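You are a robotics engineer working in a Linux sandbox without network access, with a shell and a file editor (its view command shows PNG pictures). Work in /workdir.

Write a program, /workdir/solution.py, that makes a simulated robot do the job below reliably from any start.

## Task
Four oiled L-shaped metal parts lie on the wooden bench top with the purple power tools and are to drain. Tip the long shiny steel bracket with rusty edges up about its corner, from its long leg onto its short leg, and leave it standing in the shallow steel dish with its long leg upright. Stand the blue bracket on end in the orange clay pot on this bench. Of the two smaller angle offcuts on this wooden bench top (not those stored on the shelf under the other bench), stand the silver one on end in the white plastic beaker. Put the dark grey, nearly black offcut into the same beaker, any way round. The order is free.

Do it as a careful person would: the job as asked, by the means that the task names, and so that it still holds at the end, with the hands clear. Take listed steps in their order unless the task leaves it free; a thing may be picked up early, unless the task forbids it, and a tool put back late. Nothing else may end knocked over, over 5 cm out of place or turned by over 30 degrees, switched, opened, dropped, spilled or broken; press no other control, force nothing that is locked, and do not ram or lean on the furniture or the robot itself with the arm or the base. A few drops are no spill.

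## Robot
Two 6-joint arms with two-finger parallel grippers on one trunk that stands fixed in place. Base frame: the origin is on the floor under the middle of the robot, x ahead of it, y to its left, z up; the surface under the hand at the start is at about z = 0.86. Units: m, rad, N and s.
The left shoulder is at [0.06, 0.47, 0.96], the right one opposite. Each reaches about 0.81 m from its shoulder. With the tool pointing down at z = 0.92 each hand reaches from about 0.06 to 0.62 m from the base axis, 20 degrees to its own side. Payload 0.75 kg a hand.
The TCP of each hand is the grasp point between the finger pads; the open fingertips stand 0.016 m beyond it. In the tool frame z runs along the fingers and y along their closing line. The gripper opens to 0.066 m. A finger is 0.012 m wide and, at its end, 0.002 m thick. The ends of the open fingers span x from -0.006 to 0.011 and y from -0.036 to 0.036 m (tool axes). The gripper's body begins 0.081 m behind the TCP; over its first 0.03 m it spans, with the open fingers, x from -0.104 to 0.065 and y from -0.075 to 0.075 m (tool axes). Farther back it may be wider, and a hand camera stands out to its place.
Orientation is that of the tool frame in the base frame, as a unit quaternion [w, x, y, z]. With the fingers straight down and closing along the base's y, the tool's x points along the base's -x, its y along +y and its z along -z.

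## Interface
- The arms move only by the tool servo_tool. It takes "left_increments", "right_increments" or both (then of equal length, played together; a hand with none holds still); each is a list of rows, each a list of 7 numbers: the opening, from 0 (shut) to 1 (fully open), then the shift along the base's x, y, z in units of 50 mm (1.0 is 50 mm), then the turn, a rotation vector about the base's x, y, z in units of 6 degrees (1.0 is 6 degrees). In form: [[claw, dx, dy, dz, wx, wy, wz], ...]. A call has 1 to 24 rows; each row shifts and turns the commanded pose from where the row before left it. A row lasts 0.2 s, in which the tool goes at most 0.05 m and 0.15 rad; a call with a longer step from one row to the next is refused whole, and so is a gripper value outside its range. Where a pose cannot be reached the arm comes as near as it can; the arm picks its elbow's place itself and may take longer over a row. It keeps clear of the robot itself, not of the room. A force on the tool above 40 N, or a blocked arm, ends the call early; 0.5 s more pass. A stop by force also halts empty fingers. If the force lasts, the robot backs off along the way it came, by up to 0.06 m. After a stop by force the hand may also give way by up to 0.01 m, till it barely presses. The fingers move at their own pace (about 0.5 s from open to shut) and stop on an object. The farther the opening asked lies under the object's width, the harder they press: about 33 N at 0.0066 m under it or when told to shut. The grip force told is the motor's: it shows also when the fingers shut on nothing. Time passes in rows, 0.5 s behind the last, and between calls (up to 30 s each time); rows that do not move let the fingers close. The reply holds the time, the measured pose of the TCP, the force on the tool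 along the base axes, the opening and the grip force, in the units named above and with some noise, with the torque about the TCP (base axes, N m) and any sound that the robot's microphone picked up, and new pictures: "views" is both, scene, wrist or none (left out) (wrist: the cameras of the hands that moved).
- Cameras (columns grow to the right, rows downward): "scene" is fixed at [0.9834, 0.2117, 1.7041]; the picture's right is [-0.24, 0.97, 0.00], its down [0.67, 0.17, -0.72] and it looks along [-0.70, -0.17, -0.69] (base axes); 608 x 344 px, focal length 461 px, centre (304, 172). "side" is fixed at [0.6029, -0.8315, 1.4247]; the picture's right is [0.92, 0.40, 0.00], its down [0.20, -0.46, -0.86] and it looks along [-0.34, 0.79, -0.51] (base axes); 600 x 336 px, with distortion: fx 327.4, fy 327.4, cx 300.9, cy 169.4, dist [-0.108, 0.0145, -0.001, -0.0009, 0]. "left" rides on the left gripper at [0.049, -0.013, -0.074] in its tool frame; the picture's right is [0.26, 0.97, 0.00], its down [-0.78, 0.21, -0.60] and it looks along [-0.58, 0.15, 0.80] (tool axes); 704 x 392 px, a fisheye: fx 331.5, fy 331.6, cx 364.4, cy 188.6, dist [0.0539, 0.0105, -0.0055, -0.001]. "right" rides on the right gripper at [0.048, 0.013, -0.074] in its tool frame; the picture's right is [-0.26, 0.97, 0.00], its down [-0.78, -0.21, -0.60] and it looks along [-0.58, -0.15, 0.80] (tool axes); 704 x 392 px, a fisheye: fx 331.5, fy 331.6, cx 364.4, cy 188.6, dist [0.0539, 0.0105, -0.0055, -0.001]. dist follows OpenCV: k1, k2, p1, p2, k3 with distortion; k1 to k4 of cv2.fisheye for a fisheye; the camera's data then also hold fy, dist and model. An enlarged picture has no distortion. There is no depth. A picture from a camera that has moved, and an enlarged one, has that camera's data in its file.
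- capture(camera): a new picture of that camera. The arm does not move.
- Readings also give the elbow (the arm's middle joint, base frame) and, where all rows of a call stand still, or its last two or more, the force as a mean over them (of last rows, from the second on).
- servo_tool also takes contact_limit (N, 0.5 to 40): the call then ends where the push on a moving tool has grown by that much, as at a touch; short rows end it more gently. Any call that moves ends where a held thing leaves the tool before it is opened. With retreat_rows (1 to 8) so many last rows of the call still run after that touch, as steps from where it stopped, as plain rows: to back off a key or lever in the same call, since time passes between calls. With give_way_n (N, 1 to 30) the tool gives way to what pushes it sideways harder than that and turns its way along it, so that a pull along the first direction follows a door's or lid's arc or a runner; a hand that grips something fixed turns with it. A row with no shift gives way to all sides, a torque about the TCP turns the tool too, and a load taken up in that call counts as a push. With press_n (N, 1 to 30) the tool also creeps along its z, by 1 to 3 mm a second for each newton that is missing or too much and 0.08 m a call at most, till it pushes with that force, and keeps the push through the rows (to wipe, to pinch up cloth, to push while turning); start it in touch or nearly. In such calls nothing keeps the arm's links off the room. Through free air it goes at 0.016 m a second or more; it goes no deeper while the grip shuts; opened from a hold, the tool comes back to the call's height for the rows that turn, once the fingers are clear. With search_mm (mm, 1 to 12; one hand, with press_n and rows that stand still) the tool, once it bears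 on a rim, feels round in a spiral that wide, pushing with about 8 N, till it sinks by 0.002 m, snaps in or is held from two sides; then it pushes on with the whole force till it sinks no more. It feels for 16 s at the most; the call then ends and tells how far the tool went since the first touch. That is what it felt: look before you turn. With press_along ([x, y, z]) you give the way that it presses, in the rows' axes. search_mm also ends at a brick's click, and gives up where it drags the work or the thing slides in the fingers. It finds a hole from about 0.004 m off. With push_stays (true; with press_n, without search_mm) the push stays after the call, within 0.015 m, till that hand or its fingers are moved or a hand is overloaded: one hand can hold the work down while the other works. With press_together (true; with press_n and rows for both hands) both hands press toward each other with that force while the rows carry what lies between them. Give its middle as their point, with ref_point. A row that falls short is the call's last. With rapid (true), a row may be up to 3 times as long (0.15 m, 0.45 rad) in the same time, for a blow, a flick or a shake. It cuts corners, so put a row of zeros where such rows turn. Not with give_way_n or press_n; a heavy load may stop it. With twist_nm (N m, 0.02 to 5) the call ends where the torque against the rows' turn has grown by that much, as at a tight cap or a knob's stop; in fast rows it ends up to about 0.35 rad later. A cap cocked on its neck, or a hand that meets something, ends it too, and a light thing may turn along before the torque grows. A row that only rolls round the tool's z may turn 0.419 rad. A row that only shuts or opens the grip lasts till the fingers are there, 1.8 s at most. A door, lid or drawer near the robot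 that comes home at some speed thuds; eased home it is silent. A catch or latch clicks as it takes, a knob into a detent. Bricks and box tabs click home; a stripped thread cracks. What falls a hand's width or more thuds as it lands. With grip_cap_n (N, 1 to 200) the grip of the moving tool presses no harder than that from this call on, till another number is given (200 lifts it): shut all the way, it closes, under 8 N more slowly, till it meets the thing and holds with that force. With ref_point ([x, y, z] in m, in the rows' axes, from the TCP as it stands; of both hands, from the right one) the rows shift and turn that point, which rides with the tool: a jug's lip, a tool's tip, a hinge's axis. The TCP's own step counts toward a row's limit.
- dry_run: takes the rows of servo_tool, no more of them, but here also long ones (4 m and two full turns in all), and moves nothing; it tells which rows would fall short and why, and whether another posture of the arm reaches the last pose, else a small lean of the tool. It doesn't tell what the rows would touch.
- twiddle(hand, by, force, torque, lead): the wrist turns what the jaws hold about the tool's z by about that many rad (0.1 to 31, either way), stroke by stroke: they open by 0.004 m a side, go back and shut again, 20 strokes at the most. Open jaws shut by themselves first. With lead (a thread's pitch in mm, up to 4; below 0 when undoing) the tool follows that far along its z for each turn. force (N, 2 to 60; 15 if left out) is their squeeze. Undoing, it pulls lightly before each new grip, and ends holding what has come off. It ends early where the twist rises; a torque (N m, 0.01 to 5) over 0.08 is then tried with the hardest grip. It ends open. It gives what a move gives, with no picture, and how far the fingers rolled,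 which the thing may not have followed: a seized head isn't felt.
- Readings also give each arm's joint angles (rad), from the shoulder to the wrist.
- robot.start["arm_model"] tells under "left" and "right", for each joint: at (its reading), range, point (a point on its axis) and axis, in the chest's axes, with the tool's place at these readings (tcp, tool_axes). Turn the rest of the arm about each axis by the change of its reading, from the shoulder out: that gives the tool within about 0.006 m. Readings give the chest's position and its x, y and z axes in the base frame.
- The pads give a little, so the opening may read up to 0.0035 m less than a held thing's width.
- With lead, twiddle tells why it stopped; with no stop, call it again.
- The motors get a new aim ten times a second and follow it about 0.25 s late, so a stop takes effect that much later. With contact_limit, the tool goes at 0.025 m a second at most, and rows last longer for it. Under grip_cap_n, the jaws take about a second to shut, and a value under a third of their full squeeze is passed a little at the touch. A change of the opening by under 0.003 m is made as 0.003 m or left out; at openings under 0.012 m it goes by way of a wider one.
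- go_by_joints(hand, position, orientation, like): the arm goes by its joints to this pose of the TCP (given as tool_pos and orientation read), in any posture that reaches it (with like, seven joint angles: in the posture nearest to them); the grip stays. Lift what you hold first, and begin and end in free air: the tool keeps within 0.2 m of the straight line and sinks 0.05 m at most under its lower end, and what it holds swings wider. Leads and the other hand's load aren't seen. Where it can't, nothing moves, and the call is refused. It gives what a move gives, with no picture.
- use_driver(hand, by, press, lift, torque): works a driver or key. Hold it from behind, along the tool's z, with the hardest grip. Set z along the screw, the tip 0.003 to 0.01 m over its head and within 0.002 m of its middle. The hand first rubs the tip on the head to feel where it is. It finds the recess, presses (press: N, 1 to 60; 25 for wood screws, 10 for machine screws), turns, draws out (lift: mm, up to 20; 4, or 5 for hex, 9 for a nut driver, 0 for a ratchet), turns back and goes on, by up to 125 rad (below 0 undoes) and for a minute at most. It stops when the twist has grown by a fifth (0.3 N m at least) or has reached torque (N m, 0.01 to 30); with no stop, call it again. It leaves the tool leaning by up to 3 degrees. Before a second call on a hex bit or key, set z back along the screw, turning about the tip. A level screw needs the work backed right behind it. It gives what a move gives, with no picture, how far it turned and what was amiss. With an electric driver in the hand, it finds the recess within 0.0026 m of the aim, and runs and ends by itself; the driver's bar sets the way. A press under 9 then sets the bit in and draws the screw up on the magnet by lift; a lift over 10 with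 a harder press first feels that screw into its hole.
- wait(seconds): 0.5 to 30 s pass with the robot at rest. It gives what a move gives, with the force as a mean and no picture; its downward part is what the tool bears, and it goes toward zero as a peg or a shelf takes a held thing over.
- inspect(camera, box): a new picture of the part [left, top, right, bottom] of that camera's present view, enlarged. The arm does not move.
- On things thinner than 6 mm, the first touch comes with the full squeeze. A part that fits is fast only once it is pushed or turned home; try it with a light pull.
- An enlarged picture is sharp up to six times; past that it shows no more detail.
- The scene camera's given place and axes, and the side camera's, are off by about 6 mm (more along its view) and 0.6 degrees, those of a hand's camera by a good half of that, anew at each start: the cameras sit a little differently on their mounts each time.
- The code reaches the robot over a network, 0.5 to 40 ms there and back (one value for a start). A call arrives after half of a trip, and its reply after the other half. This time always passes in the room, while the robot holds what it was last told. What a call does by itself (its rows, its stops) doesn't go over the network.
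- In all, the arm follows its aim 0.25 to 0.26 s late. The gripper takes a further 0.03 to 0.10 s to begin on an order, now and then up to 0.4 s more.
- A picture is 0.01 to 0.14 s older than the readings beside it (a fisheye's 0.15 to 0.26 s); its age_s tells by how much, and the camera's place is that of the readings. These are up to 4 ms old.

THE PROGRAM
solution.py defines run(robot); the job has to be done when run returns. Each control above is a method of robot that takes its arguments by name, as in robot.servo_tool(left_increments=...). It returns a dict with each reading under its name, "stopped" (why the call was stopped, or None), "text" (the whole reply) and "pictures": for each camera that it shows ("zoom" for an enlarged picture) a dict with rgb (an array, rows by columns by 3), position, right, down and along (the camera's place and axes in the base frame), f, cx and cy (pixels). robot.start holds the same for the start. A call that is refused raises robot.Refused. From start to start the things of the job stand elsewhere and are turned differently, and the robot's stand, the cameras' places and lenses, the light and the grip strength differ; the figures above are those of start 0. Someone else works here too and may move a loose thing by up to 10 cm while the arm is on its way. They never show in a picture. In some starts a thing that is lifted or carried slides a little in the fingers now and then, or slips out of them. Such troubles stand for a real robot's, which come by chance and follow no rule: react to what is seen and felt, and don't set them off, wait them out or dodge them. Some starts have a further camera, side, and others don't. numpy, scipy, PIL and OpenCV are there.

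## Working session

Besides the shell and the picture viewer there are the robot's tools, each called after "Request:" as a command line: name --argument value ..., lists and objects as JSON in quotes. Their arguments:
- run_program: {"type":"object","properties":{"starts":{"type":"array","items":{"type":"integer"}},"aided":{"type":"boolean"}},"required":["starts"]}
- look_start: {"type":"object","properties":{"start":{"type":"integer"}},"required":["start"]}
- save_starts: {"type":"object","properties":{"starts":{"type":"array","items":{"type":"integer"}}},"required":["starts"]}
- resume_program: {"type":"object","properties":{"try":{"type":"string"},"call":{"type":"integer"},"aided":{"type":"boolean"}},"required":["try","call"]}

Start 0 reads:
t: 0.0
left_tool_pos: [0.3008, 0.4697, 1.1851]
left_orientation: [-0.002, 0.0, 1.0, 0.001]
left_wrist_force: [0.0, 0.5, 0.0]
left_torque: [0.0, -0.02, 0.03]
left_width: 0.066
left_finger_force: 0.0
left_joint angles: [0.002, -0.305, 0.0, 1.461, -0.002, 1.99, 0.002]
left_elbow: [0.0269, 0.47, 1.2641]
right_tool_pos: [0.3015, -0.2905, 1.1881]
right_orientation: [-0.003, 0.0, 1.0, -0.003]
right_wrist_force: [-0.2, 0.0, 0.4]
right_torque: [0.01, 0.0, -0.01]
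right_width: 0.066
right_finger_force: 0.0
right_joint angles: [0.641, -0.101, 0.0, 1.248, 0.0, 2.002, 0.639]
right_elbow: [0.0831, -0.453, 1.2639]
chest position: [0.0001, 0.0001, 0.9599]
chest axes: [[1.0, -0.0002, 0.0], [0.0002, 1.0, 0.0], [0.0, 0.0, 1.0]]
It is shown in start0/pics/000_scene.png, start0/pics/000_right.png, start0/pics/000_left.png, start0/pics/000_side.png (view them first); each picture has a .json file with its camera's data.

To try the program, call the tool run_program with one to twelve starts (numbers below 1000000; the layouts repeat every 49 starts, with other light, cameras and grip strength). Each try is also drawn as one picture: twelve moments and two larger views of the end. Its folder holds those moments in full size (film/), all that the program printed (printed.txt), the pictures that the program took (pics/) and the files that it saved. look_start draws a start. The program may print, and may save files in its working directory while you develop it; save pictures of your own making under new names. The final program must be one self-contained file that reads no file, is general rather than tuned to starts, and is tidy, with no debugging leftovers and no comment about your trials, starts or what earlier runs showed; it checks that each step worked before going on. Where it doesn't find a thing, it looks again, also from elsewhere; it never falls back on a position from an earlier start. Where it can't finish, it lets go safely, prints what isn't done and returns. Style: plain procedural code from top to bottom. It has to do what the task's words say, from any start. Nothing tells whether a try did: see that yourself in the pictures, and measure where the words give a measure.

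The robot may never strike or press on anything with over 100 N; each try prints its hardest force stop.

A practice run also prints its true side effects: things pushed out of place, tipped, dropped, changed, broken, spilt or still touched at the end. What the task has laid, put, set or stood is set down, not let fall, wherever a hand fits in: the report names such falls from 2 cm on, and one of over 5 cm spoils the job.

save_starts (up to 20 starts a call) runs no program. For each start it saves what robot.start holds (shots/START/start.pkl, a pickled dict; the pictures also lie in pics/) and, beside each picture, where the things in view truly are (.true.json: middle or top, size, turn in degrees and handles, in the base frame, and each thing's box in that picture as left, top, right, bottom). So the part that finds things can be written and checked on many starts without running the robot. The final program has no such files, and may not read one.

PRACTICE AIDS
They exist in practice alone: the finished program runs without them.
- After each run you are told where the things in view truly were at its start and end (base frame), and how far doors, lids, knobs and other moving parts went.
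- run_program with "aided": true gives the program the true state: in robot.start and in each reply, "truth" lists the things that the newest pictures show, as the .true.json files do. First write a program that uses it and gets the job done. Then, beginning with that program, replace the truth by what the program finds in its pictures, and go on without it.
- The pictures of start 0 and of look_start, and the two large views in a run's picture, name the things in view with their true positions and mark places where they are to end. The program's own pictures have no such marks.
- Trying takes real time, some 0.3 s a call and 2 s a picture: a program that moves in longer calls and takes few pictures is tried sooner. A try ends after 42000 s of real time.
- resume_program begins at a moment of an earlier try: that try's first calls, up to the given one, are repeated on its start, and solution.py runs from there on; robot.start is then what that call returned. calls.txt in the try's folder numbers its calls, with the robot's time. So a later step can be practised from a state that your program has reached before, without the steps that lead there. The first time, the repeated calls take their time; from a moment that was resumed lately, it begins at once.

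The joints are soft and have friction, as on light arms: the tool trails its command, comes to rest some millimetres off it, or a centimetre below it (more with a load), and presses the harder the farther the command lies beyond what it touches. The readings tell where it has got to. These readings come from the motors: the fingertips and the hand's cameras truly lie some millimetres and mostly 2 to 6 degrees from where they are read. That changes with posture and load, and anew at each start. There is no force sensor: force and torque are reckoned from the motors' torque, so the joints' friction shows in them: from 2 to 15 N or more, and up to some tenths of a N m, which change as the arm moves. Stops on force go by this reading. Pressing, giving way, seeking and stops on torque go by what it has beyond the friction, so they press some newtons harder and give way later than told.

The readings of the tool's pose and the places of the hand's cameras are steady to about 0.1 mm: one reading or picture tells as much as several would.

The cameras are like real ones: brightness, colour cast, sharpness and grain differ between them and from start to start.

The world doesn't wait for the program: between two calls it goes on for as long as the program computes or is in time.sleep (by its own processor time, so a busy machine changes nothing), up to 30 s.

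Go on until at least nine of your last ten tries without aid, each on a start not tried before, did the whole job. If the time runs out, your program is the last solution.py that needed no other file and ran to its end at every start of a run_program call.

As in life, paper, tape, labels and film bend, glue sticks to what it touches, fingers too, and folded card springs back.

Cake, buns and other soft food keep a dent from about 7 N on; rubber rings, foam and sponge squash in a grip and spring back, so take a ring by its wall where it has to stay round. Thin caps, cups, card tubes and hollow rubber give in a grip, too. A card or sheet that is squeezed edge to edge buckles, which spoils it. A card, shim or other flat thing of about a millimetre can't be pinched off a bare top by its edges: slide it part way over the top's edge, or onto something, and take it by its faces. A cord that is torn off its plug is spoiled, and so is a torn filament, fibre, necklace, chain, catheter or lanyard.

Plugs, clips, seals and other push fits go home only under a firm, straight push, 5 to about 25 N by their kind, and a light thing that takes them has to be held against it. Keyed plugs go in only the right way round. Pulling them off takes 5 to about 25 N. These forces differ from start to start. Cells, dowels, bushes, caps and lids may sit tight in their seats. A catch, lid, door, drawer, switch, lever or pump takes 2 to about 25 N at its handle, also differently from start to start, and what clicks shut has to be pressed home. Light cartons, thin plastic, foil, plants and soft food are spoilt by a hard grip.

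```bash
cd /workdir; ls -laR . | head -50; nproc; free -g; python3 -c "import numpy, scipy, cv2, PIL; print(numpy.__version__, scipy.__version__, cv2.__version__, PIL.__version__)"; python3 --version; pip list 2>/dev/null
```

```text
.:
total 16
drwxr-xr-x  4 agent agent 4096 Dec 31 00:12 .
drwxr-xr-x 22 root  root  4096 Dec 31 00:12 ..
drwxr-xr-x  2 agent agent 4096 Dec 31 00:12 pics
drwxr-xr-x  3 agent agent 4096 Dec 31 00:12 start0

./pics:
total 8
drwxr-xr-x 2 agent agent 4096 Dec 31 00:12 .
drwxr-xr-x 4 agent agent 4096 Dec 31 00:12 ..

./start0:
total 12
drwxr-xr-x 3 agent agent 4096 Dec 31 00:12 .
drwxr-xr-x 4 agent agent 4096 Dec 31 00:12 ..
drwxr-xr-x 2 agent agent 4096 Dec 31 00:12 pics

./start0/pics:
total 1600
drwxr-xr-x 2 agent agent   4096 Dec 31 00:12 .
drwxr-xr-x 3 agent agent   4096 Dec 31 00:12 ..
-rw-r--r-- 1 agent agent    271 Jan  1  1970 000_left.json
-rw-r--r-- 1 agent agent 370323 Jan  1  1970 000_left.png
-rw-r--r-- 1 agent agent    275 Jan  1  1970 000_right.json
-rw-r--r-- 1 agent agent 465455 Jan  1  1970 000_right.png
-rw-r--r-- 1 agent agent    196 Jan  1  1970 000_scene.json
-rw-r--r-- 1 agent agent 394804 Jan  1  1970 000_scene.png
-rw-r--r-- 1 agent agent    276 Jan  1  1970 000_side.json
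-rw-r--r-- 1 agent agent 373377 Jan  1  1970 000_side.png
2
               total        used        free      shared  buff/cache   available
Mem:               3           0           3           0           0           3
Swap:              0           0           0
2.3.5 1.16.1 4.12.0 12.3.0
Python 3.13.15
```

View /workdir/start0/pics/000_scene.png

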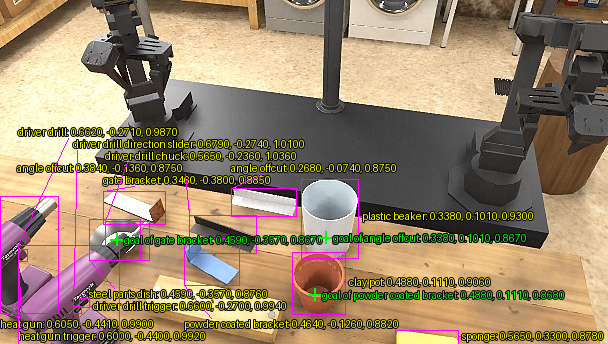

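View /workdir/start0/pics/000_side.png

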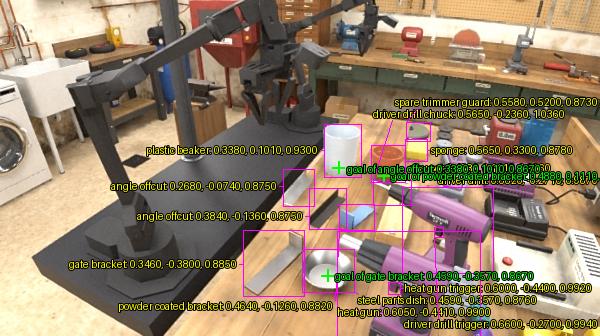

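View /workdir/start0/pics/000_left.png

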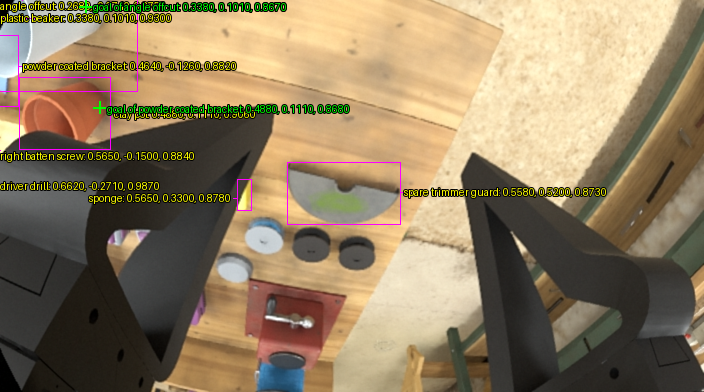

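View /workdir/start0/pics/000_right.png

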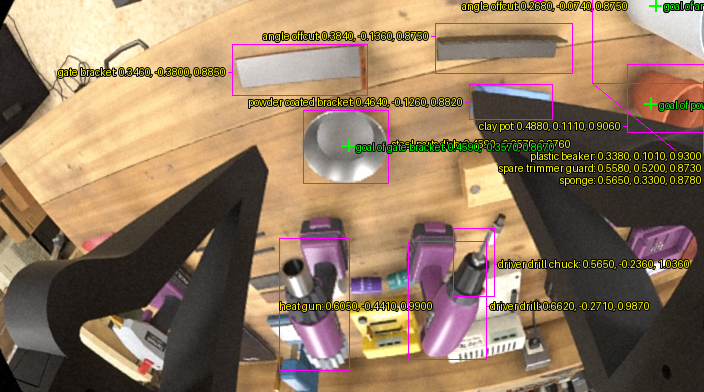

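Request:
save_starts --starts '[0,1,2,3,4,5,6,7,8,9,10,11,12,13,14,15,16,17,18,19]'

```text
shots/0: start.pkl, pics/000_scene.true.json, pics/000_right.true.json, pics/000_left.true.json, pics/000_side.true.json
shots/1: start.pkl, pics/000_scene.true.json, pics/000_right.true.json, pics/000_left.true.json, pics/000_side.true.json
shots/2: start.pkl, pics/000_scene.true.json, pics/000_right.true.json, pics/000_left.true.json, pics/000_side.true.json
shots/3: start.pkl, pics/000_scene.true.json, pics/000_right.true.json, pics/000_left.true.json, pics/000_side.true.json
shots/4: start.pkl, pics/000_scene.true.json, pics/000_right.true.json, pics/000_left.true.json, pics/000_side.true.json
shots/5: start.pkl, pics/000_scene.true.json, pics/000_right.true.json, pics/000_left.true.json, pics/000_side.true.json
shots/6: start.pkl, pics/000_scene.true.json, pics/000_right.true.json, pics/000_left.true.json, pics/000_side.true.json
shots/7: start.pkl, pics/000_scene.true.json, pics/000_right.true.json, pics/000_left.true.json, pics/000_side.true.json
shots/8: start.pkl, pics/000_scene.true.json, pics/000_right.true.json, pics/000_left.true.json, pics/000_side.true.json
shots/9: start.pkl, pics/000_scene.true.json, pics/000_right.true.json, pics/000_left.true.json, pics/000_side.true.json
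shots/10: start.pkl, pics/000_scene.true.json, pics/000_right.true.json, pics/000_left.true.json, pics/000_side.true.json
shots/11: start.pkl, pics/000_scene.true.json, pics/000_right.true.json, pics/000_left.true.json, pics/000_side.true.json
shots/12: start.pkl, pics/000_scene.true.json, pics/000_right.true.json, pics/000_left.true.json, pics/000_side.true.json
shots/13: start.pkl, pics/000_scene.true.json, pics/000_right.true.json, pics/000_left.true.json, pics/000_side.true.json
shots/14: start.pkl, pics/000_scene.true.json, pics/000_right.true.json, pics/000_left.true.json, pics/000_side.true.json
shots/15: start.pkl, pics/000_scene.true.json, pics/000_right.true.json, pics/000_left.true.json, pics/000_side.true.json
shots/16: start.pkl, pics/000_scene.true.json, pics/000_right.true.json, pics/000_left.true.json, pics/000_side.true.json
shots/17: start.pkl, pics/000_scene.true.json, pics/000_right.true.json, pics/000_left.true.json, pics/000_side.true.json
shots/18: start.pkl, pics/000_scene.true.json, pics/000_right.true.json, pics/000_left.true.json, pics/000_side.true.json
shots/19: start.pkl, pics/000_scene.true.json, pics/000_right.true.json, pics/000_left.true.json, pics/000_side.true.json
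```

```bash
cd /workdir; cat start0/pics/*.json; ls shots shots/0 shots/0/pics
```

```text
{"position": [0.252, 0.4559, 1.2594], "right": [-0.2569, 0.9665, 0.0013], "down": [0.7777, 0.206, 0.594], "along": [0.5737, 0.1536, -0.8044], "f": 331.5, "cx": 364.4, "cy": 188.6, "fy": 331.6, "dist": [0.0539, 0.0105, -0.0055, -0.001], "model": "fisheye", "age_s": 0.216}{"position": [0.2532, -0.2769, 1.262], "right": [0.2555, 0.9668, -0.0073], "down": [0.779, -0.2014, 0.5937], "along": [0.5726, -0.1573, -0.8046], "f": 331.5, "cx": 364.4, "cy": 188.6, "fy": 331.6, "dist": [0.0539, 0.0105, -0.0055, -0.001], "model": "fisheye", "age_s": 0.221}{"position": [0.9834, 0.2117, 1.7041], "right": [-0.242, 0.9703, 0.0], "down": [0.6742, 0.1681, -0.7191], "along": [-0.6978, -0.174, -0.6949], "f": 461.0, "cx": 304.0, "cy": 172.0, "age_s": 0.105}{"position": [0.6029, -0.8315, 1.4247], "right": [0.9174, 0.3979, 0.0], "down": [0.2015, -0.4645, -0.8623], "along": [-0.3431, 0.7911, -0.5063], "f": 327.4, "cx": 300.9, "cy": 169.4, "fy": 327.4, "dist": [-0.108, 0.0145, -0.001, -0.0009, 0], "model": "radial", "age_s": 0.071}shots:
0
1
10
11
12
13
14
15
16
17
18
19
2
3
4
5
6
7
8
9

shots/0:
pics
start.pkl

shots/0/pics:
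000_left.json
000_left.png
000_left.true.json
000_right.json
000_right.png
000_right.true.json
000_scene.json
000_scene.png
000_scene.true.json
000_side.json
000_side.png
000_side.true.json
```

```bash
cd /workdir; cat shots/0/pics/000_scene.true.json; echo; python3 -c "
import pickle
d=pickle.load(open('shots/0/start.pkl','rb'))
for k,v in d.items():
    if k=='pictures':
        for c,p in v.items(): print(c,{a:(b if a!='rgb' else b.shape) for a,b in p.items()})
    else: print(k,':',v)
"
```

```text
{"time_s": 0.0, "things": [{"name": "gate bracket", "centre": [0.346, -0.38, 0.885], "size": [0.16, 0.04, 0.05], "yaw": 78.0, "tilt": 0, "foot_top_z": [0.86, 0.91], "box": [103, 191, 165, 224]}, {"name": "steel parts dish", "centre": [0.459, -0.357, 0.876], "size": [0.11, 0.107, 0.031], "yaw": -86.0, "tilt": 0, "foot_top_z": [0.86, 0.891], "box": [89, 219, 140, 260]}, {"name": "powder coated bracket", "centre": [0.464, -0.126, 0.882], "size": [0.11, 0.04, 0.045], "yaw": -109.0, "tilt": 0, "foot_top_z": [0.86, 0.905], "box": [184, 238, 239, 285]}, {"name": "clay pot", "centre": [0.488, 0.111, 0.906], "size": [0.102, 0.102, 0.093], "yaw": 108.0, "tilt": 0, "foot_top_z": [0.86, 0.953], "box": [292, 252, 345, 314]}, {"name": "angle offcut", "centre": [0.268, -0.074, 0.875], "size": [0.16, 0.03, 0.03], "yaw": -91.0, "tilt": 0, "foot_top_z": [0.86, 0.89], "box": [231, 188, 296, 216]}, {"name": "plastic beaker", "centre": [0.338, 0.101, 0.93], "size": [0.116, 0.113, 0.14], "yaw": 102.0, "tilt": 0, "foot_top_z": [0.86, 1.0], "box": [301, 179, 358, 258]}, {"name": "angle offcut", "centre": [0.384, -0.136, 0.875], "size": [0.16, 0.03, 0.03], "yaw": -99.0, "tilt": 0, "foot_top_z": [0.86, 0.89], "box": [189, 215, 256, 253]}, {"name": "driver drill chuck", "centre": [0.565, -0.236, 1.036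], "moves": "turns", "axis": [0.94, -0.34, 0.0], "pivot": [0.566, -0.236, 1.036], "now": 0.0, "shut_open": [0.0, 360.0], "box": [105, 221, 149, 260]}, {"name": "heat gun trigger", "centre": [0.6, -0.44, 0.992], "handles": [[0.592, -0.439, 0.992]], "moves": "slides", "axis": [0.98, -0.17, 0.0], "now": -0.0, "shut_open": [0.0, 0.007], "box": [18, 249, 27, 261]}, {"name": "heat gun", "centre": [0.605, -0.441, 0.99], "size": [0.21, 0.066, 0.159], "yaw": -10.0, "tilt": 180, "foot_top_z": [0.91, 1.069], "box": [0, 196, 58, 313]}, {"name": "spare trimmer guard", "centre": [0.558, 0.52, 0.873], "size": [0.17, 0.085, 0.026], "yaw": -90.0, "tilt": 0, "foot_top_z": [0.86, 0.886]}, {"name": "driver drill trigger", "centre": [0.66, -0.27, 0.994], "handles": [[0.652, -0.267, 0.994]], "moves": "slides", "axis": [0.94, -0.34, 0.0], "now": -0.0, "shut_open": [0.0, 0.007], "box": [79, 298, 89, 307]}, {"name": "driver drill direction slider", "centre": [0.679, -0.274, 1.01], "handles": [[0.687, -0.251, 1.01]], "moves": "slides", "axis": [-0.34, -0.94, 0.0], "now": 0.0, "shut_open": [0.0, 0.006], "box": [73, 306, 81, 313]}, {"name": "driver drill", "centre": [0.662, -0.271, 0.987], "size": [0.16, 0.06, 0.153], "yaw": -20.0, "tilt": 180, "foot_top_z": [0.91, 1.064], "box": [18, 245, 119, 344]}, {"name": "right batten screw", "centre": [0.565, -0.15, 0.884], "moves": "slides", "axis": [0.0, 0.0, -1.0], "now": 0.02, "shut_open": [0.0, 0.02]}, {"name": "sponge", "centre": [0.565, 0.33, 0.878], "corners": [[0.603, 0.28, 0.88], [0.593, 0.385, 0.88], [0.528, 0.38, 0.88], [0.537, 0.274, 0.88]], "top_z": 0.896, "box": [395, 330, 458, 344]}]}
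stopped : None
text : t: 0.0
left_tool_pos: [0.3008, 0.4697, 1.1851]
left_orientation: [-0.002, 0.0, 1.0, 0.001]
left_wrist_force: [0.0, 0.5, 0.0]
left_torque: [0.0, -0.02, 0.03]
left_width: 0.066
left_finger_force: 0.0
left_joint angles: [0.002, -0.305, 0.0, 1.461, -0.002, 1.99, 0.002]
left_elbow: [0.0269, 0.47, 1.2641]
right_tool_pos: [0.3015, -0.2905, 1.1881]
right_orientation: [-0.003, 0.0, 1.0, -0.003]
right_wrist_force: [-0.2, 0.0, 0.4]
right_torque: [0.01, 0.0, -0.01]
right_width: 0.066
right_finger_force: 0.0
right_joint angles: [0.641, -0.101, 0.0, 1.248, 0.0, 2.002, 0.639]
right_elbow: [0.0831, -0.453, 1.2639]
chest position: [0.0001, 0.0001, 0.9599]
chest axes: [[1.0, -0.0002, 0.0], [0.0002, 1.0, 0.0], [0.0, 0.0, 1.0]]
t : 0.0
left_tool_pos : [0.3008, 0.4697, 1.1851]
left_orientation : [-0.002, 0.0, 1.0, 0.001]
left_wrist_force : [0.0, 0.5, 0.0]
left_torque : [0.0, -0.02, 0.03]
left_width : 0.066
left_finger_force : 0.0
left_joint angles : [0.002, -0.305, 0.0, 1.461, -0.002, 1.99, 0.002]
left_elbow : [0.0269, 0.47, 1.2641]
right_tool_pos : [0.3015, -0.2905, 1.1881]
right_orientation : [-0.003, 0.0, 1.0, -0.003]
right_wrist_force : [-0.2, 0.0, 0.4]
right_torque : [0.01, 0.0, -0.01]
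right_width : 0.066
right_finger_force : 0.0
right_joint angles : [0.641, -0.101, 0.0, 1.248, 0.0, 2.002, 0.639]
right_elbow : [0.0831, -0.453, 1.2639]
chest position : [0.0001, 0.0001, 0.9599]
chest axes : [[1.0, -0.0002, 0.0], [0.0002, 1.0, 0.0], [0.0, 0.0, 1.0]]
scene {'position': array([0.9834, 0.2117, 1.7041]), 'right': array([-0.242 ,  0.9703,  0.    ]), 'down': array([ 0.6742,  0.1681, -0.7191]), 'along': array([-0.6978, -0.174 , -0.6949]), 'f': 461.0, 'cx': 304.0, 'cy': 172.0, 'age_s': 0.105, 'rgb': (344, 608, 3)}
right {'position': array([ 0.2532, -0.2769,  1.262 ]), 'right': array([ 0.2555,  0.9668, -0.0073]), 'down': array([ 0.779 , -0.2014,  0.5937]), 'along': array([ 0.5726, -0.1573, -0.8046]), 'f': 331.5, 'cx': 364.4, 'cy': 188.6, 'fy': 331.6, 'dist': array([ 0.0539,  0.0105, -0.0055, -0.001 ]), 'model': 'fisheye', 'age_s': 0.221, 'rgb': (392, 704, 3)}
left {'position': array([0.252 , 0.4559, 1.2594]), 'right': array([-0.2569,  0.9665,  0.0013]), 'down': array([0.7777, 0.206 , 0.594 ]), 'along': array([ 0.5737,  0.1536, -0.8044]), 'f': 331.5, 'cx': 364.4, 'cy': 188.6, 'fy': 331.6, 'dist': array([ 0.0539,  0.0105, -0.0055, -0.001 ]), 'model': 'fisheye', 'age_s': 0.216, 'rgb': (392, 704, 3)}
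side {'position': array([ 0.6029, -0.8315,  1.4247]), 'right': array([0.9174, 0.3979, 0.    ]), 'down': array([ 0.2015, -0.4645, -0.8623]), 'along': array([-0.3431,  0.7911, -0.5063]), 'f': 327.4, 'cx': 300.9, 'cy': 169.4, 'fy': 327.4, 'dist': array([-0.108 ,  0.0145, -0.001 , -0.0009,  0.    ]), 'model': 'radial', 'age_s': 0.071, 'rgb': (336, 600, 3)}
arm_model : {'left': {'at': [0.00262, -0.30456, 0.0, 1.46084, -0.00157, 1.98933, 0.00175], 'range': [[-3.05433, 3.05433], [-1.81514, 1.22173], [0.0, 0.0], [0.03491, 3.10669], [-3.05433, 3.05433], [-1.8326, 2.19911], [-3.05433, 3.05433]], 'point': [[0.06, 0.47, -0.0481], [0.06, 0.47, 0.0], [0.06, 0.47, 0.0], [0.0268, 0.4701, 0.3041], [0.2099, 0.4696, 0.3846], [0.3014, 0.4694, 0.4249], [0.301, 0.4695, 0.3201]], 'axis': [[0.0, 0.0, -1.0], [0.0025, 1.0, 0.0], [0.0, 0.0, 0.0], [0.0025, 1.0, 0.0], [-0.9153, 0.0023, -0.4027], [0.0019, 1.0, 0.0015], [0.0039, -0.0015, 1.0]], 'slides': [False, False, False, False, False, False, False], 'tcp': [0.3007, 0.4697, 0.2251], 'tool_axes': [[-1.0, -0.0007, 0.0031], [-0.0007, 1.0, 0.0015], [-0.0031, 0.0015, -1.0]]}, 'right': {'at': [0.63984, -0.10053, 0.0, 1.24774, -0.0007, 2.00259, 0.63844], 'range': [[-3.05433, 3.05433], [-1.81514, 1.22173], [0.0, 0.0], [0.03491, 3.10669], [-3.05433, 3.05433], [-1.8326, 2.19911], [-3.05433, 3.05433]], 'point': [[0.06, -0.47, -0.048], [0.06, -0.47, 0.0], [0.06, -0.47, 0.0], [0.0834, -0.4526, 0.3045], [0.2296, -0.3437, 0.3867], [0.3028, -0.2893, 0.4278], [0.3021, -0.2899, 0.3231]], 'axis': [[0.0, 0.0, 1.0], [-0.5971, 0.8022, 0.0], [0.0, 0.0, 0.0], [-0.5971, 0.8022, 0.0], [0.7313, 0.5443, 0.4111], [-0.5969, 0.8023, -0.0006], [-0.0061, -0.0053, -1.0]], 'slides': [False, False, False, False, False, False, False], 'tcp': [0.3016, -0.2904, 0.2281], 'tool_axes': [[-1.0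, -0.0003, 0.0053], [-0.0004, 1.0, -0.0053], [-0.0053, -0.0053, -1.0]]}}
```

Request:
save_starts --starts '[20,21,22,23,24,25,26,27,28,29,30,31,32,33,34,35,36,37,38,39]'

```text
shots/20: start.pkl, pics/000_scene.true.json, pics/000_right.true.json, pics/000_left.true.json, pics/000_side.true.json
shots/21: start.pkl, pics/000_scene.true.json, pics/000_right.true.json, pics/000_left.true.json, pics/000_side.true.json
shots/22: start.pkl, pics/000_scene.true.json, pics/000_right.true.json, pics/000_left.true.json, pics/000_side.true.json
shots/23: start.pkl, pics/000_scene.true.json, pics/000_right.true.json, pics/000_left.true.json, pics/000_side.true.json
shots/24: start.pkl, pics/000_scene.true.json, pics/000_right.true.json, pics/000_left.true.json, pics/000_side.true.json
shots/25: start.pkl, pics/000_scene.true.json, pics/000_right.true.json, pics/000_left.true.json, pics/000_side.true.json
shots/26: start.pkl, pics/000_scene.true.json, pics/000_right.true.json, pics/000_left.true.json, pics/000_side.true.json
shots/27: start.pkl, pics/000_scene.true.json, pics/000_right.true.json, pics/000_left.true.json, pics/000_side.true.json
shots/28: start.pkl, pics/000_scene.true.json, pics/000_right.true.json, pics/000_left.true.json, pics/000_side.true.json
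shots/29: start.pkl, pics/000_scene.true.json, pics/000_right.true.json, pics/000_left.true.json, pics/000_side.true.json
shots/30: start.pkl, pics/000_scene.true.json, pics/000_right.true.json, pics/000_left.true.json, pics/000_side.true.json
shots/31: start.pkl, pics/000_scene.true.json, pics/000_right.true.json, pics/000_left.true.json, pics/000_side.true.json
shots/32: start.pkl, pics/000_scene.true.json, pics/000_right.true.json, pics/000_left.true.json, pics/000_side.true.json
shots/33: start.pkl, pics/000_scene.true.json, pics/000_right.true.json, pics/000_left.true.json, pics/000_side.true.json
shots/34: start.pkl, pics/000_scene.true.json, pics/000_right.true.json, pics/000_left.true.json, pics/000_side.true.json
shots/35: start.pkl, pics/000_scene.true.json, pics/000_right.true.json, pics/000_left.true.json, pics/000_side.true.json
shots/36: start.pkl, pics/000_scene.true.json, pics/000_right.true.json, pics/000_left.true.json, pics/000_side.true.json
shots/37: start.pkl, pics/000_scene.true.json, pics/000_right.true.json, pics/000_left.true.json, pics/000_side.true.json
shots/38: start.pkl, pics/000_scene.true.json, pics/000_right.true.json, pics/000_left.true.json, pics/000_side.true.json
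shots/39: start.pkl, pics/000_scene.true.json, pics/000_right.true.json, pics/000_left.true.json, pics/000_side.true.json
```

Request:
save_starts --starts '[40,41,42,43,44,45,46,47,48]'

```text
shots/40: start.pkl, pics/000_scene.true.json, pics/000_right.true.json, pics/000_left.true.json, pics/000_side.true.json
shots/41: start.pkl, pics/000_scene.true.json, pics/000_right.true.json, pics/000_left.true.json, pics/000_side.true.json
shots/42: start.pkl, pics/000_scene.true.json, pics/000_right.true.json, pics/000_left.true.json, pics/000_side.true.json
shots/43: start.pkl, pics/000_scene.true.json, pics/000_right.true.json, pics/000_left.true.json, pics/000_side.true.json
shots/44: start.pkl, pics/000_scene.true.json, pics/000_right.true.json, pics/000_left.true.json, pics/000_side.true.json
shots/45: start.pkl, pics/000_scene.true.json, pics/000_right.true.json, pics/000_left.true.json, pics/000_side.true.json
shots/46: start.pkl, pics/000_scene.true.json, pics/000_right.true.json, pics/000_left.true.json, pics/000_side.true.json
shots/47: start.pkl, pics/000_scene.true.json, pics/000_right.true.json, pics/000_left.true.json, pics/000_side.true.json
shots/48: start.pkl, pics/000_scene.true.json, pics/000_right.true.json, pics/000_left.true.json, pics/000_side.true.json
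```

```bash
cd /workdir; mkdir -p dev; cat > dev/tab.py <<'E'
import json,pickle,glob,numpy as np
names=['gate bracket','steel parts dish','powder coated bracket','clay pot','angle offcut','plastic beaker']
for s in range(49):
    d=pickle.load(open(f'shots/{s}/start.pkl','rb'))
    T={}
    for f in glob.glob(f'shots/{s}/pics/*.true.json'):
        for t in json.load(open(f))['things']:
            T[(t['name'],tuple(t['centre']))]=t
    out=[]
    for n in names:
        for k,t in T.items():
            if k[0]==n: out.append('%s(%.2f,%.2f,%4d)'%(n[:4],t['centre'][0],t['centre'][1],t['yaw']))
    print(s,' '.join(out), list(d['pictures'])[-1])
    if s<12: print('     ',[ (t['name'][:5],t['size'],t['foot_top_z'],t['tilt']) for k,t in T.items() if k[0] in names])
E
python3 dev/tab.py
```

```text
0 gate(0.35,-0.38,  78) stee(0.46,-0.36, -86) powd(0.46,-0.13,-109) clay(0.49,0.11, 108) angl(0.27,-0.07, -91) angl(0.38,-0.14, -99) plas(0.34,0.10, 102) side
      [('gate ', [0.16, 0.04, 0.05], [0.86, 0.91], 0), ('steel', [0.11, 0.107, 0.031], [0.86, 0.891], 0), ('powde', [0.11, 0.04, 0.045], [0.86, 0.905], 0), ('clay ', [0.102, 0.102, 0.093], [0.86, 0.953], 0), ('angle', [0.16, 0.03, 0.03], [0.86, 0.89], 0), ('plast', [0.116, 0.113, 0.14], [0.86, 1.0], 0), ('angle', [0.16, 0.03, 0.03], [0.86, 0.89], 0)]
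1 gate(0.41,-0.17,-166) stee(0.51,-0.42, -67) powd(0.56,-0.05,  75) clay(0.58,0.10,  20) angl(0.40,-0.02,  91) angl(0.48,0.00, -90) plas(0.42,0.29, 125) side
      [('gate ', [0.16, 0.04, 0.05], [0.86, 0.91], 0), ('steel', [0.11, 0.107, 0.031], [0.86, 0.891], 0), ('powde', [0.11, 0.04, 0.045], [0.86, 0.905], 0), ('clay ', [0.102, 0.102, 0.093], [0.86, 0.953], 0), ('angle', [0.16, 0.03, 0.03], [0.86, 0.89], 0), ('plast', [0.116, 0.113, 0.14], [0.86, 1.0], 0), ('angle', [0.16, 0.03, 0.03], [0.86, 0.89], 0)]
2 gate(0.40,-0.18,-140) stee(0.38,-0.43,-157) powd(0.47,0.04, -79) clay(0.49,0.20, 153) angl(0.32,0.00, -90) angl(0.39,-0.00,  93) plas(0.33,0.22, -52) side
      [('gate ', [0.16, 0.04, 0.05], [0.86, 0.91], 0), ('steel', [0.11, 0.107, 0.031], [0.86, 0.891], 0), ('powde', [0.11, 0.04, 0.045], [0.86, 0.905], 0), ('clay ', [0.102, 0.102, 0.093], [0.86, 0.953], 0), ('angle', [0.16, 0.03, 0.03], [0.86, 0.89], 0), ('plast', [0.116, 0.113, 0.14], [0.86, 1.0], 0), ('angle', [0.16, 0.03, 0.03], [0.86, 0.89], 0)]
3 gate(0.51,-0.24,-170) stee(0.50,-0.35,  97) powd(0.56,0.05, -90) clay(0.59,0.21, -90) angl(0.40,-0.07,-111) angl(0.50,0.00, -92) plas(0.41,0.32,-166) side
      [('gate ', [0.16, 0.04, 0.05], [0.86, 0.91], 0), ('steel', [0.11, 0.107, 0.031], [0.86, 0.891], 0), ('powde', [0.11, 0.04, 0.045], [0.86, 0.905], 0), ('clay ', [0.102, 0.102, 0.093], [0.86, 0.953], 0), ('angle', [0.16, 0.03, 0.03], [0.86, 0.89], 0), ('plast', [0.116, 0.113, 0.14], [0.86, 1.0], 0), ('angle', [0.16, 0.03, 0.03], [0.86, 0.89], 0)]
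4 gate(0.45,-0.08, -35) stee(0.53,-0.34,-137) powd(0.56,0.14, -99) clay(0.58,0.37,-138) angl(0.42,0.10, -90) angl(0.48,0.12,  75) plas(0.42,0.33,  74) side
      [('gate ', [0.16, 0.04, 0.05], [0.86, 0.91], 0), ('steel', [0.11, 0.107, 0.031], [0.86, 0.891], 0), ('powde', [0.11, 0.04, 0.045], [0.86, 0.905], 0), ('clay ', [0.102, 0.102, 0.093], [0.86, 0.953], 0), ('angle', [0.16, 0.03, 0.03], [0.86, 0.89], 0), ('plast', [0.116, 0.113, 0.14], [0.86, 1.0], 0), ('angle', [0.16, 0.03, 0.03], [0.86, 0.89], 0)]
5 gate(0.42,-0.14,-167) stee(0.57,-0.37,-105) powd(0.57,0.06, 102) clay(0.58,0.28,  -1) angl(0.41,0.03, 104) angl(0.50,0.04, -96) plas(0.43,0.27, -26) side
      [('gate ', [0.16, 0.04, 0.05], [0.86, 0.91], 0), ('steel', [0.11, 0.107, 0.031], [0.86, 0.891], 0), ('powde', [0.11, 0.04, 0.045], [0.86, 0.905], 0), ('clay ', [0.102, 0.102, 0.093], [0.86, 0.953], 0), ('angle', [0.16, 0.03, 0.03], [0.86, 0.89], 0), ('plast', [0.116, 0.113, 0.14], [0.86, 1.0], 0), ('angle', [0.16, 0.03, 0.03], [0.86, 0.89], 0)]
6 gate(0.25,-0.14,-131) stee(0.34,-0.36,  66) powd(0.40,0.09,  68) clay(0.43,0.28,  96) angl(0.28,0.07, -98) angl(0.34,0.05, -90) plas(0.26,0.25, 157) side
      [('gate ', [0.16, 0.04, 0.05], [0.86, 0.91], 0), ('steel', [0.11, 0.107, 0.031], [0.86, 0.891], 0), ('powde', [0.11, 0.04, 0.045], [0.86, 0.905], 0), ('clay ', [0.102, 0.102, 0.093], [0.86, 0.953], 0), ('angle', [0.16, 0.03, 0.03], [0.86, 0.89], 0), ('plast', [0.116, 0.113, 0.14], [0.86, 1.0], 0), ('angle', [0.16, 0.03, 0.03], [0.86, 0.89], 0)]
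7 gate(0.47,-0.13,  31) stee(0.51,-0.31,  91) powd(0.58,0.12, -64) clay(0.59,0.29, 164) angl(0.40,0.10, -88) angl(0.50,0.08, -84) plas(0.41,0.35,-161) side
      [('gate ', [0.16, 0.04, 0.05], [0.86, 0.91], 0), ('steel', [0.11, 0.107, 0.031], [0.86, 0.891], 0), ('powde', [0.11, 0.04, 0.045], [0.86, 0.905], 0), ('clay ', [0.102, 0.102, 0.093], [0.86, 0.953], 0), ('angle', [0.16, 0.03, 0.03], [0.86, 0.89], 0), ('plast', [0.116, 0.113, 0.14], [0.86, 1.0], 0), ('angle', [0.16, 0.03, 0.03], [0.86, 0.89], 0)]
8 gate(0.58,-0.05,-107) stee(0.57,-0.39, -98) powd(0.57,0.16,  52) clay(0.58,0.32, -83) angl(0.40,0.06,  74) angl(0.48,0.10, -90) plas(0.43,0.40,-137) side
      [('gate ', [0.16, 0.04, 0.05], [0.86, 0.91], 0), ('steel', [0.11, 0.107, 0.031], [0.86, 0.891], 0), ('powde', [0.11, 0.04, 0.045], [0.86, 0.905], 0), ('clay ', [0.102, 0.102, 0.093], [0.86, 0.953], 0), ('angle', [0.16, 0.03, 0.03], [0.86, 0.89], 0), ('plast', [0.116, 0.113, 0.14], [0.86, 1.0], 0), ('angle', [0.16, 0.03, 0.03], [0.86, 0.89], 0)]
9 gate(0.54,-0.04, 166) stee(0.55,-0.29, 119) powd(0.46,0.27,-178) clay(0.59,0.41,  99) angl(0.42,0.13,  92) angl(0.53,0.10,  84) plas(0.41,0.40, 101) side
      [('gate ', [0.16, 0.04, 0.05], [0.86, 0.91], 0), ('steel', [0.11, 0.107, 0.031], [0.86, 0.891], 0), ('powde', [0.11, 0.04, 0.045], [0.86, 0.905], 0), ('clay ', [0.102, 0.102, 0.093], [0.86, 0.953], 0), ('angle', [0.16, 0.03, 0.03], [0.86, 0.89], 0), ('plast', [0.116, 0.113, 0.14], [0.86, 1.0], 0), ('angle', [0.16, 0.03, 0.03], [0.86, 0.89], 0)]
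10 gate(0.42,-0.17, 173) stee(0.56,-0.34,   5) powd(0.58,0.00,-132) clay(0.59,0.24, -12) angl(0.38,0.03, 110) angl(0.48,-0.02,  81) plas(0.43,0.31,-155) side
      [('gate ', [0.16, 0.04, 0.05], [0.86, 0.91], 0), ('steel', [0.11, 0.107, 0.031], [0.86, 0.891], 0), ('powde', [0.11, 0.04, 0.045], [0.86, 0.905], 0), ('clay ', [0.102, 0.102, 0.093], [0.86, 0.953], 0), ('angle', [0.16, 0.03, 0.03], [0.86, 0.89], 0), ('plast', [0.116, 0.113, 0.14], [0.86, 1.0], 0), ('angle', [0.16, 0.03, 0.03], [0.86, 0.89], 0)]
11 gate(0.46,-0.14,  -1) stee(0.49,-0.49, 118) powd(0.56,-0.01,  92) clay(0.57,0.14,  10) angl(0.40,0.03, 109) angl(0.48,0.04,  88) plas(0.43,0.23,  93) side
      [('gate ', [0.16, 0.04, 0.05], [0.86, 0.91], 0), ('steel', [0.11, 0.107, 0.031], [0.86, 0.891], 0), ('powde', [0.11, 0.04, 0.045], [0.86, 0.905], 0), ('clay ', [0.102, 0.102, 0.093], [0.86, 0.953], 0), ('angle', [0.16, 0.03, 0.03], [0.86, 0.89], 0), ('plast', [0.116, 0.113, 0.14], [0.86, 1.0], 0), ('angle', [0.16, 0.03, 0.03], [0.86, 0.89], 0)]
12 gate(0.40,-0.14, -89) stee(0.28,-0.30, 166) powd(0.41,0.03,-126) clay(0.43,0.23,   4) angl(0.23,-0.01,-102) angl(0.31,0.03, -90) plas(0.27,0.21,  79) side
13 gate(0.26,-0.23,-121) stee(0.36,-0.51, -56) powd(0.42,0.01, -92) clay(0.43,0.13, -90) angl(0.27,-0.00,  85) angl(0.34,-0.05, -90) plas(0.25,0.21, -16) side
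14 gate(0.44,-0.19,-165) stee(0.53,-0.36, 162) powd(0.51,0.04, 109) clay(0.54,0.18, -90) angl(0.35,-0.01,-121) angl(0.43,0.00, -90) plas(0.41,0.29,-180) side
15 gate(0.44,-0.13, -59) stee(0.50,-0.33, 136) powd(0.55,0.10,-106) clay(0.59,0.40, 174) angl(0.42,0.11, -74) angl(0.48,0.10, -90) plas(0.44,0.42, -74) side
16 gate(0.45,-0.08,-155) stee(0.52,-0.40,  85) powd(0.55,0.13, -85) clay(0.59,0.35, -57) angl(0.41,0.07, -86) angl(0.48,0.10, -90) plas(0.42,0.29,  35) side
17 gate(0.38,-0.22, 137) stee(0.39,-0.43, -50) powd(0.49,0.03, -73) clay(0.49,0.22,   1) angl(0.28,-0.04,  91) angl(0.40,0.03, 102) plas(0.29,0.23,  -2) side
18 gate(0.41,-0.16, 165) stee(0.52,-0.33,  51) powd(0.56,0.09,-129) clay(0.59,0.35, 164) angl(0.41,0.05,-102) angl(0.48,0.02,  92) plas(0.43,0.30,-123) side
19 gate(0.64,-0.14,-100) stee(0.48,-0.32, 174) powd(0.63,0.08,-110) clay(0.64,0.23, -90) angl(0.46,0.01, 106) angl(0.54,0.05, -90) plas(0.45,0.27,  -2) side
20 gate(0.26,-0.17,  33) stee(0.34,-0.36, 100) powd(0.42,0.03,  63) clay(0.43,0.29, -44) angl(0.26,0.02,  85) angl(0.35,0.04, -94) plas(0.27,0.23, -36) side
21 gate(0.42,-0.14, -99) stee(0.57,-0.34,-172) powd(0.56,0.14,-110) clay(0.59,0.38,  92) angl(0.40,0.10, -87) angl(0.48,0.10, -90) plas(0.44,0.36,  85) side
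22 gate(0.40,-0.12,-115) stee(0.47,-0.36,  56) powd(0.57,0.10,  85) clay(0.58,0.28, -90) angl(0.42,0.10, -90) angl(0.48,0.14, -82) plas(0.42,0.39, -87) side
23 gate(0.47,-0.19, -73) stee(0.47,-0.36,-103) powd(0.58,0.14, 107) clay(0.59,0.33,-180) angl(0.39,0.05, -69) angl(0.47,-0.01, -87) plas(0.43,0.32,  80) side
24 gate(0.47,-0.24,  70) stee(0.46,-0.43,  31) powd(0.49,0.00,  98) clay(0.54,0.25,  76) angl(0.34,-0.02,-105) angl(0.43,0.12,-175) plas(0.38,0.23,  77) side
25 gate(0.44,-0.11, 172) stee(0.46,-0.33,-174) powd(0.58,0.06,-103) clay(0.59,0.28, 177) angl(0.40,0.10, -99) angl(0.49,0.11,  88) plas(0.43,0.33,  56) side
26 gate(0.57,-0.12, 167) stee(0.54,-0.33,  66) powd(0.56,0.11, -82) clay(0.59,0.33,  30) angl(0.39,0.09,  90) angl(0.46,0.11, -88) plas(0.42,0.32,  16) side
27 gate(0.39,-0.14, -10) stee(0.37,-0.33,  61) powd(0.41,0.09, 121) clay(0.42,0.27, 169) angl(0.25,0.01, -62) angl(0.34,0.05, -90) plas(0.26,0.23,  61) side
28 gate(0.56,-0.02, -28) stee(0.56,-0.35,-177) powd(0.59,0.13, 110) clay(0.58,0.35,-116) angl(0.40,0.01,-120) angl(0.41,0.16, 179) plas(0.42,0.36,  83) side
29 gate(0.29,-0.25,  89) stee(0.43,-0.26, -68) powd(0.43,0.09, 114) clay(0.42,0.28, 178) angl(0.26,0.03, -88) angl(0.34,0.05, -90) plas(0.28,0.22, 179) side
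30 gate(0.56,-0.20,-161) stee(0.46,-0.35,-152) powd(0.57,0.04,  -5) clay(0.58,0.26,  90) angl(0.39,-0.09, -63) angl(0.54,-0.06, -10) plas(0.42,0.28,  73) side
31 gate(0.47,-0.15,-166) stee(0.52,-0.40, -32) powd(0.53,0.03,  45) clay(0.54,0.23, -90) angl(0.32,0.07,  93) angl(0.38,0.03, -89) plas(0.39,0.24,  65) side
32 gate(0.53,-0.11,-178) stee(0.51,-0.38,-132) powd(0.56,0.22,  79) clay(0.57,0.39,  90) angl(0.40,0.11,-110) angl(0.48,0.10, -90) plas(0.41,0.35,   3) side
33 gate(0.53,-0.15, 134) stee(0.61,-0.34, -91) powd(0.64,0.22,  63) clay(0.64,0.40, 119) angl(0.47,0.09, -96) angl(0.52,0.19,  89) plas(0.46,0.37,  42) side
34 gate(0.27,-0.16, 170) stee(0.38,-0.33,  37) powd(0.42,0.09, -86) clay(0.43,0.22, 177) angl(0.23,0.05, -80) angl(0.33,0.07, -96) plas(0.26,0.23, -92) side
35 gate(0.41,-0.20,  94) stee(0.36,-0.45,  83) powd(0.48,0.07,  73) clay(0.49,0.24, -13) angl(0.29,-0.12,-111) angl(0.45,-0.04, -11) plas(0.32,0.22,  37) side
36 gate(0.37,-0.24, -96) stee(0.49,-0.36,   4) powd(0.54,0.06,  83) clay(0.54,0.27,  77) angl(0.37,0.00, -75) angl(0.46,0.04, -92) plas(0.36,0.18, -93) side
37 gate(0.51,-0.33,  19) stee(0.40,-0.53,  33) powd(0.53,-0.14, 104) clay(0.53,-0.00,   7) angl(0.34,-0.04, 118) angl(0.37,-0.20,  10) plas(0.36,0.16, 158) side
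38 gate(0.44,-0.16, 155) stee(0.37,-0.37,  60) powd(0.47,-0.04, 140) clay(0.49,0.20, -98) angl(0.28,-0.02,-106) angl(0.41,0.08,   4) plas(0.33,0.20, -28) side
39 gate(0.53,-0.15, -68) stee(0.51,-0.38, 125) powd(0.57,0.13, -46) clay(0.59,0.34,-118) angl(0.37,0.12,  76) angl(0.48,0.06,  87) plas(0.43,0.34, 155) side
40 gate(0.37,-0.20, 164) stee(0.51,-0.38, 175) powd(0.52,0.03, 130) clay(0.54,0.28, -56) angl(0.34,-0.06,-112) angl(0.43,0.03, -87) plas(0.38,0.26, -91) side
41 gate(0.55,-0.09,-162) stee(0.64,-0.37, -29) powd(0.62,0.05,  99) clay(0.64,0.20,-140) angl(0.45,0.15,  99) angl(0.54,0.05, -90) plas(0.49,0.35, -89) side
42 gate(0.46,-0.21,  56) stee(0.51,-0.39, -84) powd(0.58,0.06,  59) clay(0.56,0.33,-171) angl(0.38,0.09,-110) angl(0.54,0.19,  10) plas(0.41,0.31, 100) side
43 gate(0.41,-0.12, -33) stee(0.47,-0.33, 164) powd(0.57,0.13,  87) clay(0.59,0.34,  13) angl(0.37,0.12, -99) angl(0.45,0.07,  72) plas(0.40,0.38, 102) side
44 gate(0.42,-0.23, 145) stee(0.54,-0.38, -10) powd(0.53,0.04,-103) clay(0.54,0.24,  83) angl(0.38,0.02, -98) angl(0.43,0.05, -90) plas(0.40,0.21, 172) side
45 gate(0.49,-0.13,  35) stee(0.50,-0.35, -31) powd(0.56,0.17, -68) clay(0.59,0.31, 102) angl(0.40,0.13, -89) angl(0.48,0.10, -90) plas(0.43,0.28, -90) side
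46 gate(0.49,-0.19,-172) stee(0.45,-0.32, 132) powd(0.51,0.08,-126) clay(0.54,0.25,  87) angl(0.35,0.06, -89) angl(0.43,-0.04, -87) plas(0.40,0.32,  15) side
47 gate(0.50,-0.13,   1) stee(0.56,-0.33,-107) powd(0.56,0.13,-110) clay(0.59,0.37, -95) angl(0.40,-0.00, -86) angl(0.47,0.16, 102) plas(0.41,0.33, -52) side
48 gate(0.31,-0.18, 168) stee(0.33,-0.36,  73) powd(0.47,0.03,-153) clay(0.49,0.27,  43) angl(0.32,-0.02,-105) angl(0.39,0.00, -90) plas(0.33,0.21, 169) side
```

```bash
cd /workdir; cat > dev/mont.py <<'E'
import sys,pickle,numpy as np,cv2
cam=sys.argv[1]; ss=[int(a) for a in sys.argv[3:]]
ims=[]
for s in ss:
    d=pickle.load(open(f'shots/{s}/start.pkl','rb'))
    im=d['pictures'][cam]['rgb'][:,:,::-1].copy()
    cv2.putText(im,str(s),(5,25),0,0.8,(0,0,255),2)
    ims.append(im)
h=max(i.shape[0] for i in ims);w=max(i.shape[1] for i in ims)
ims=[cv2.copyMakeBorder(i,0,h-i.shape[0],0,w-i.shape[1],0) for i in ims]
while len(ims)%3: ims.append(ims[0]*0)
cv2.imwrite(sys.argv[2],np.vstack([np.hstack(ims[i:i+3]) for i in range(0,len(ims),3)]))
E
python3 dev/mont.py scene dev/m1.png 0 1 2 3 4 5 6 7 8 9 10 11; python3 dev/mont.py right dev/m2.png 0 1 2 3 4 5 6 7 8
```

```text
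(no output)
```

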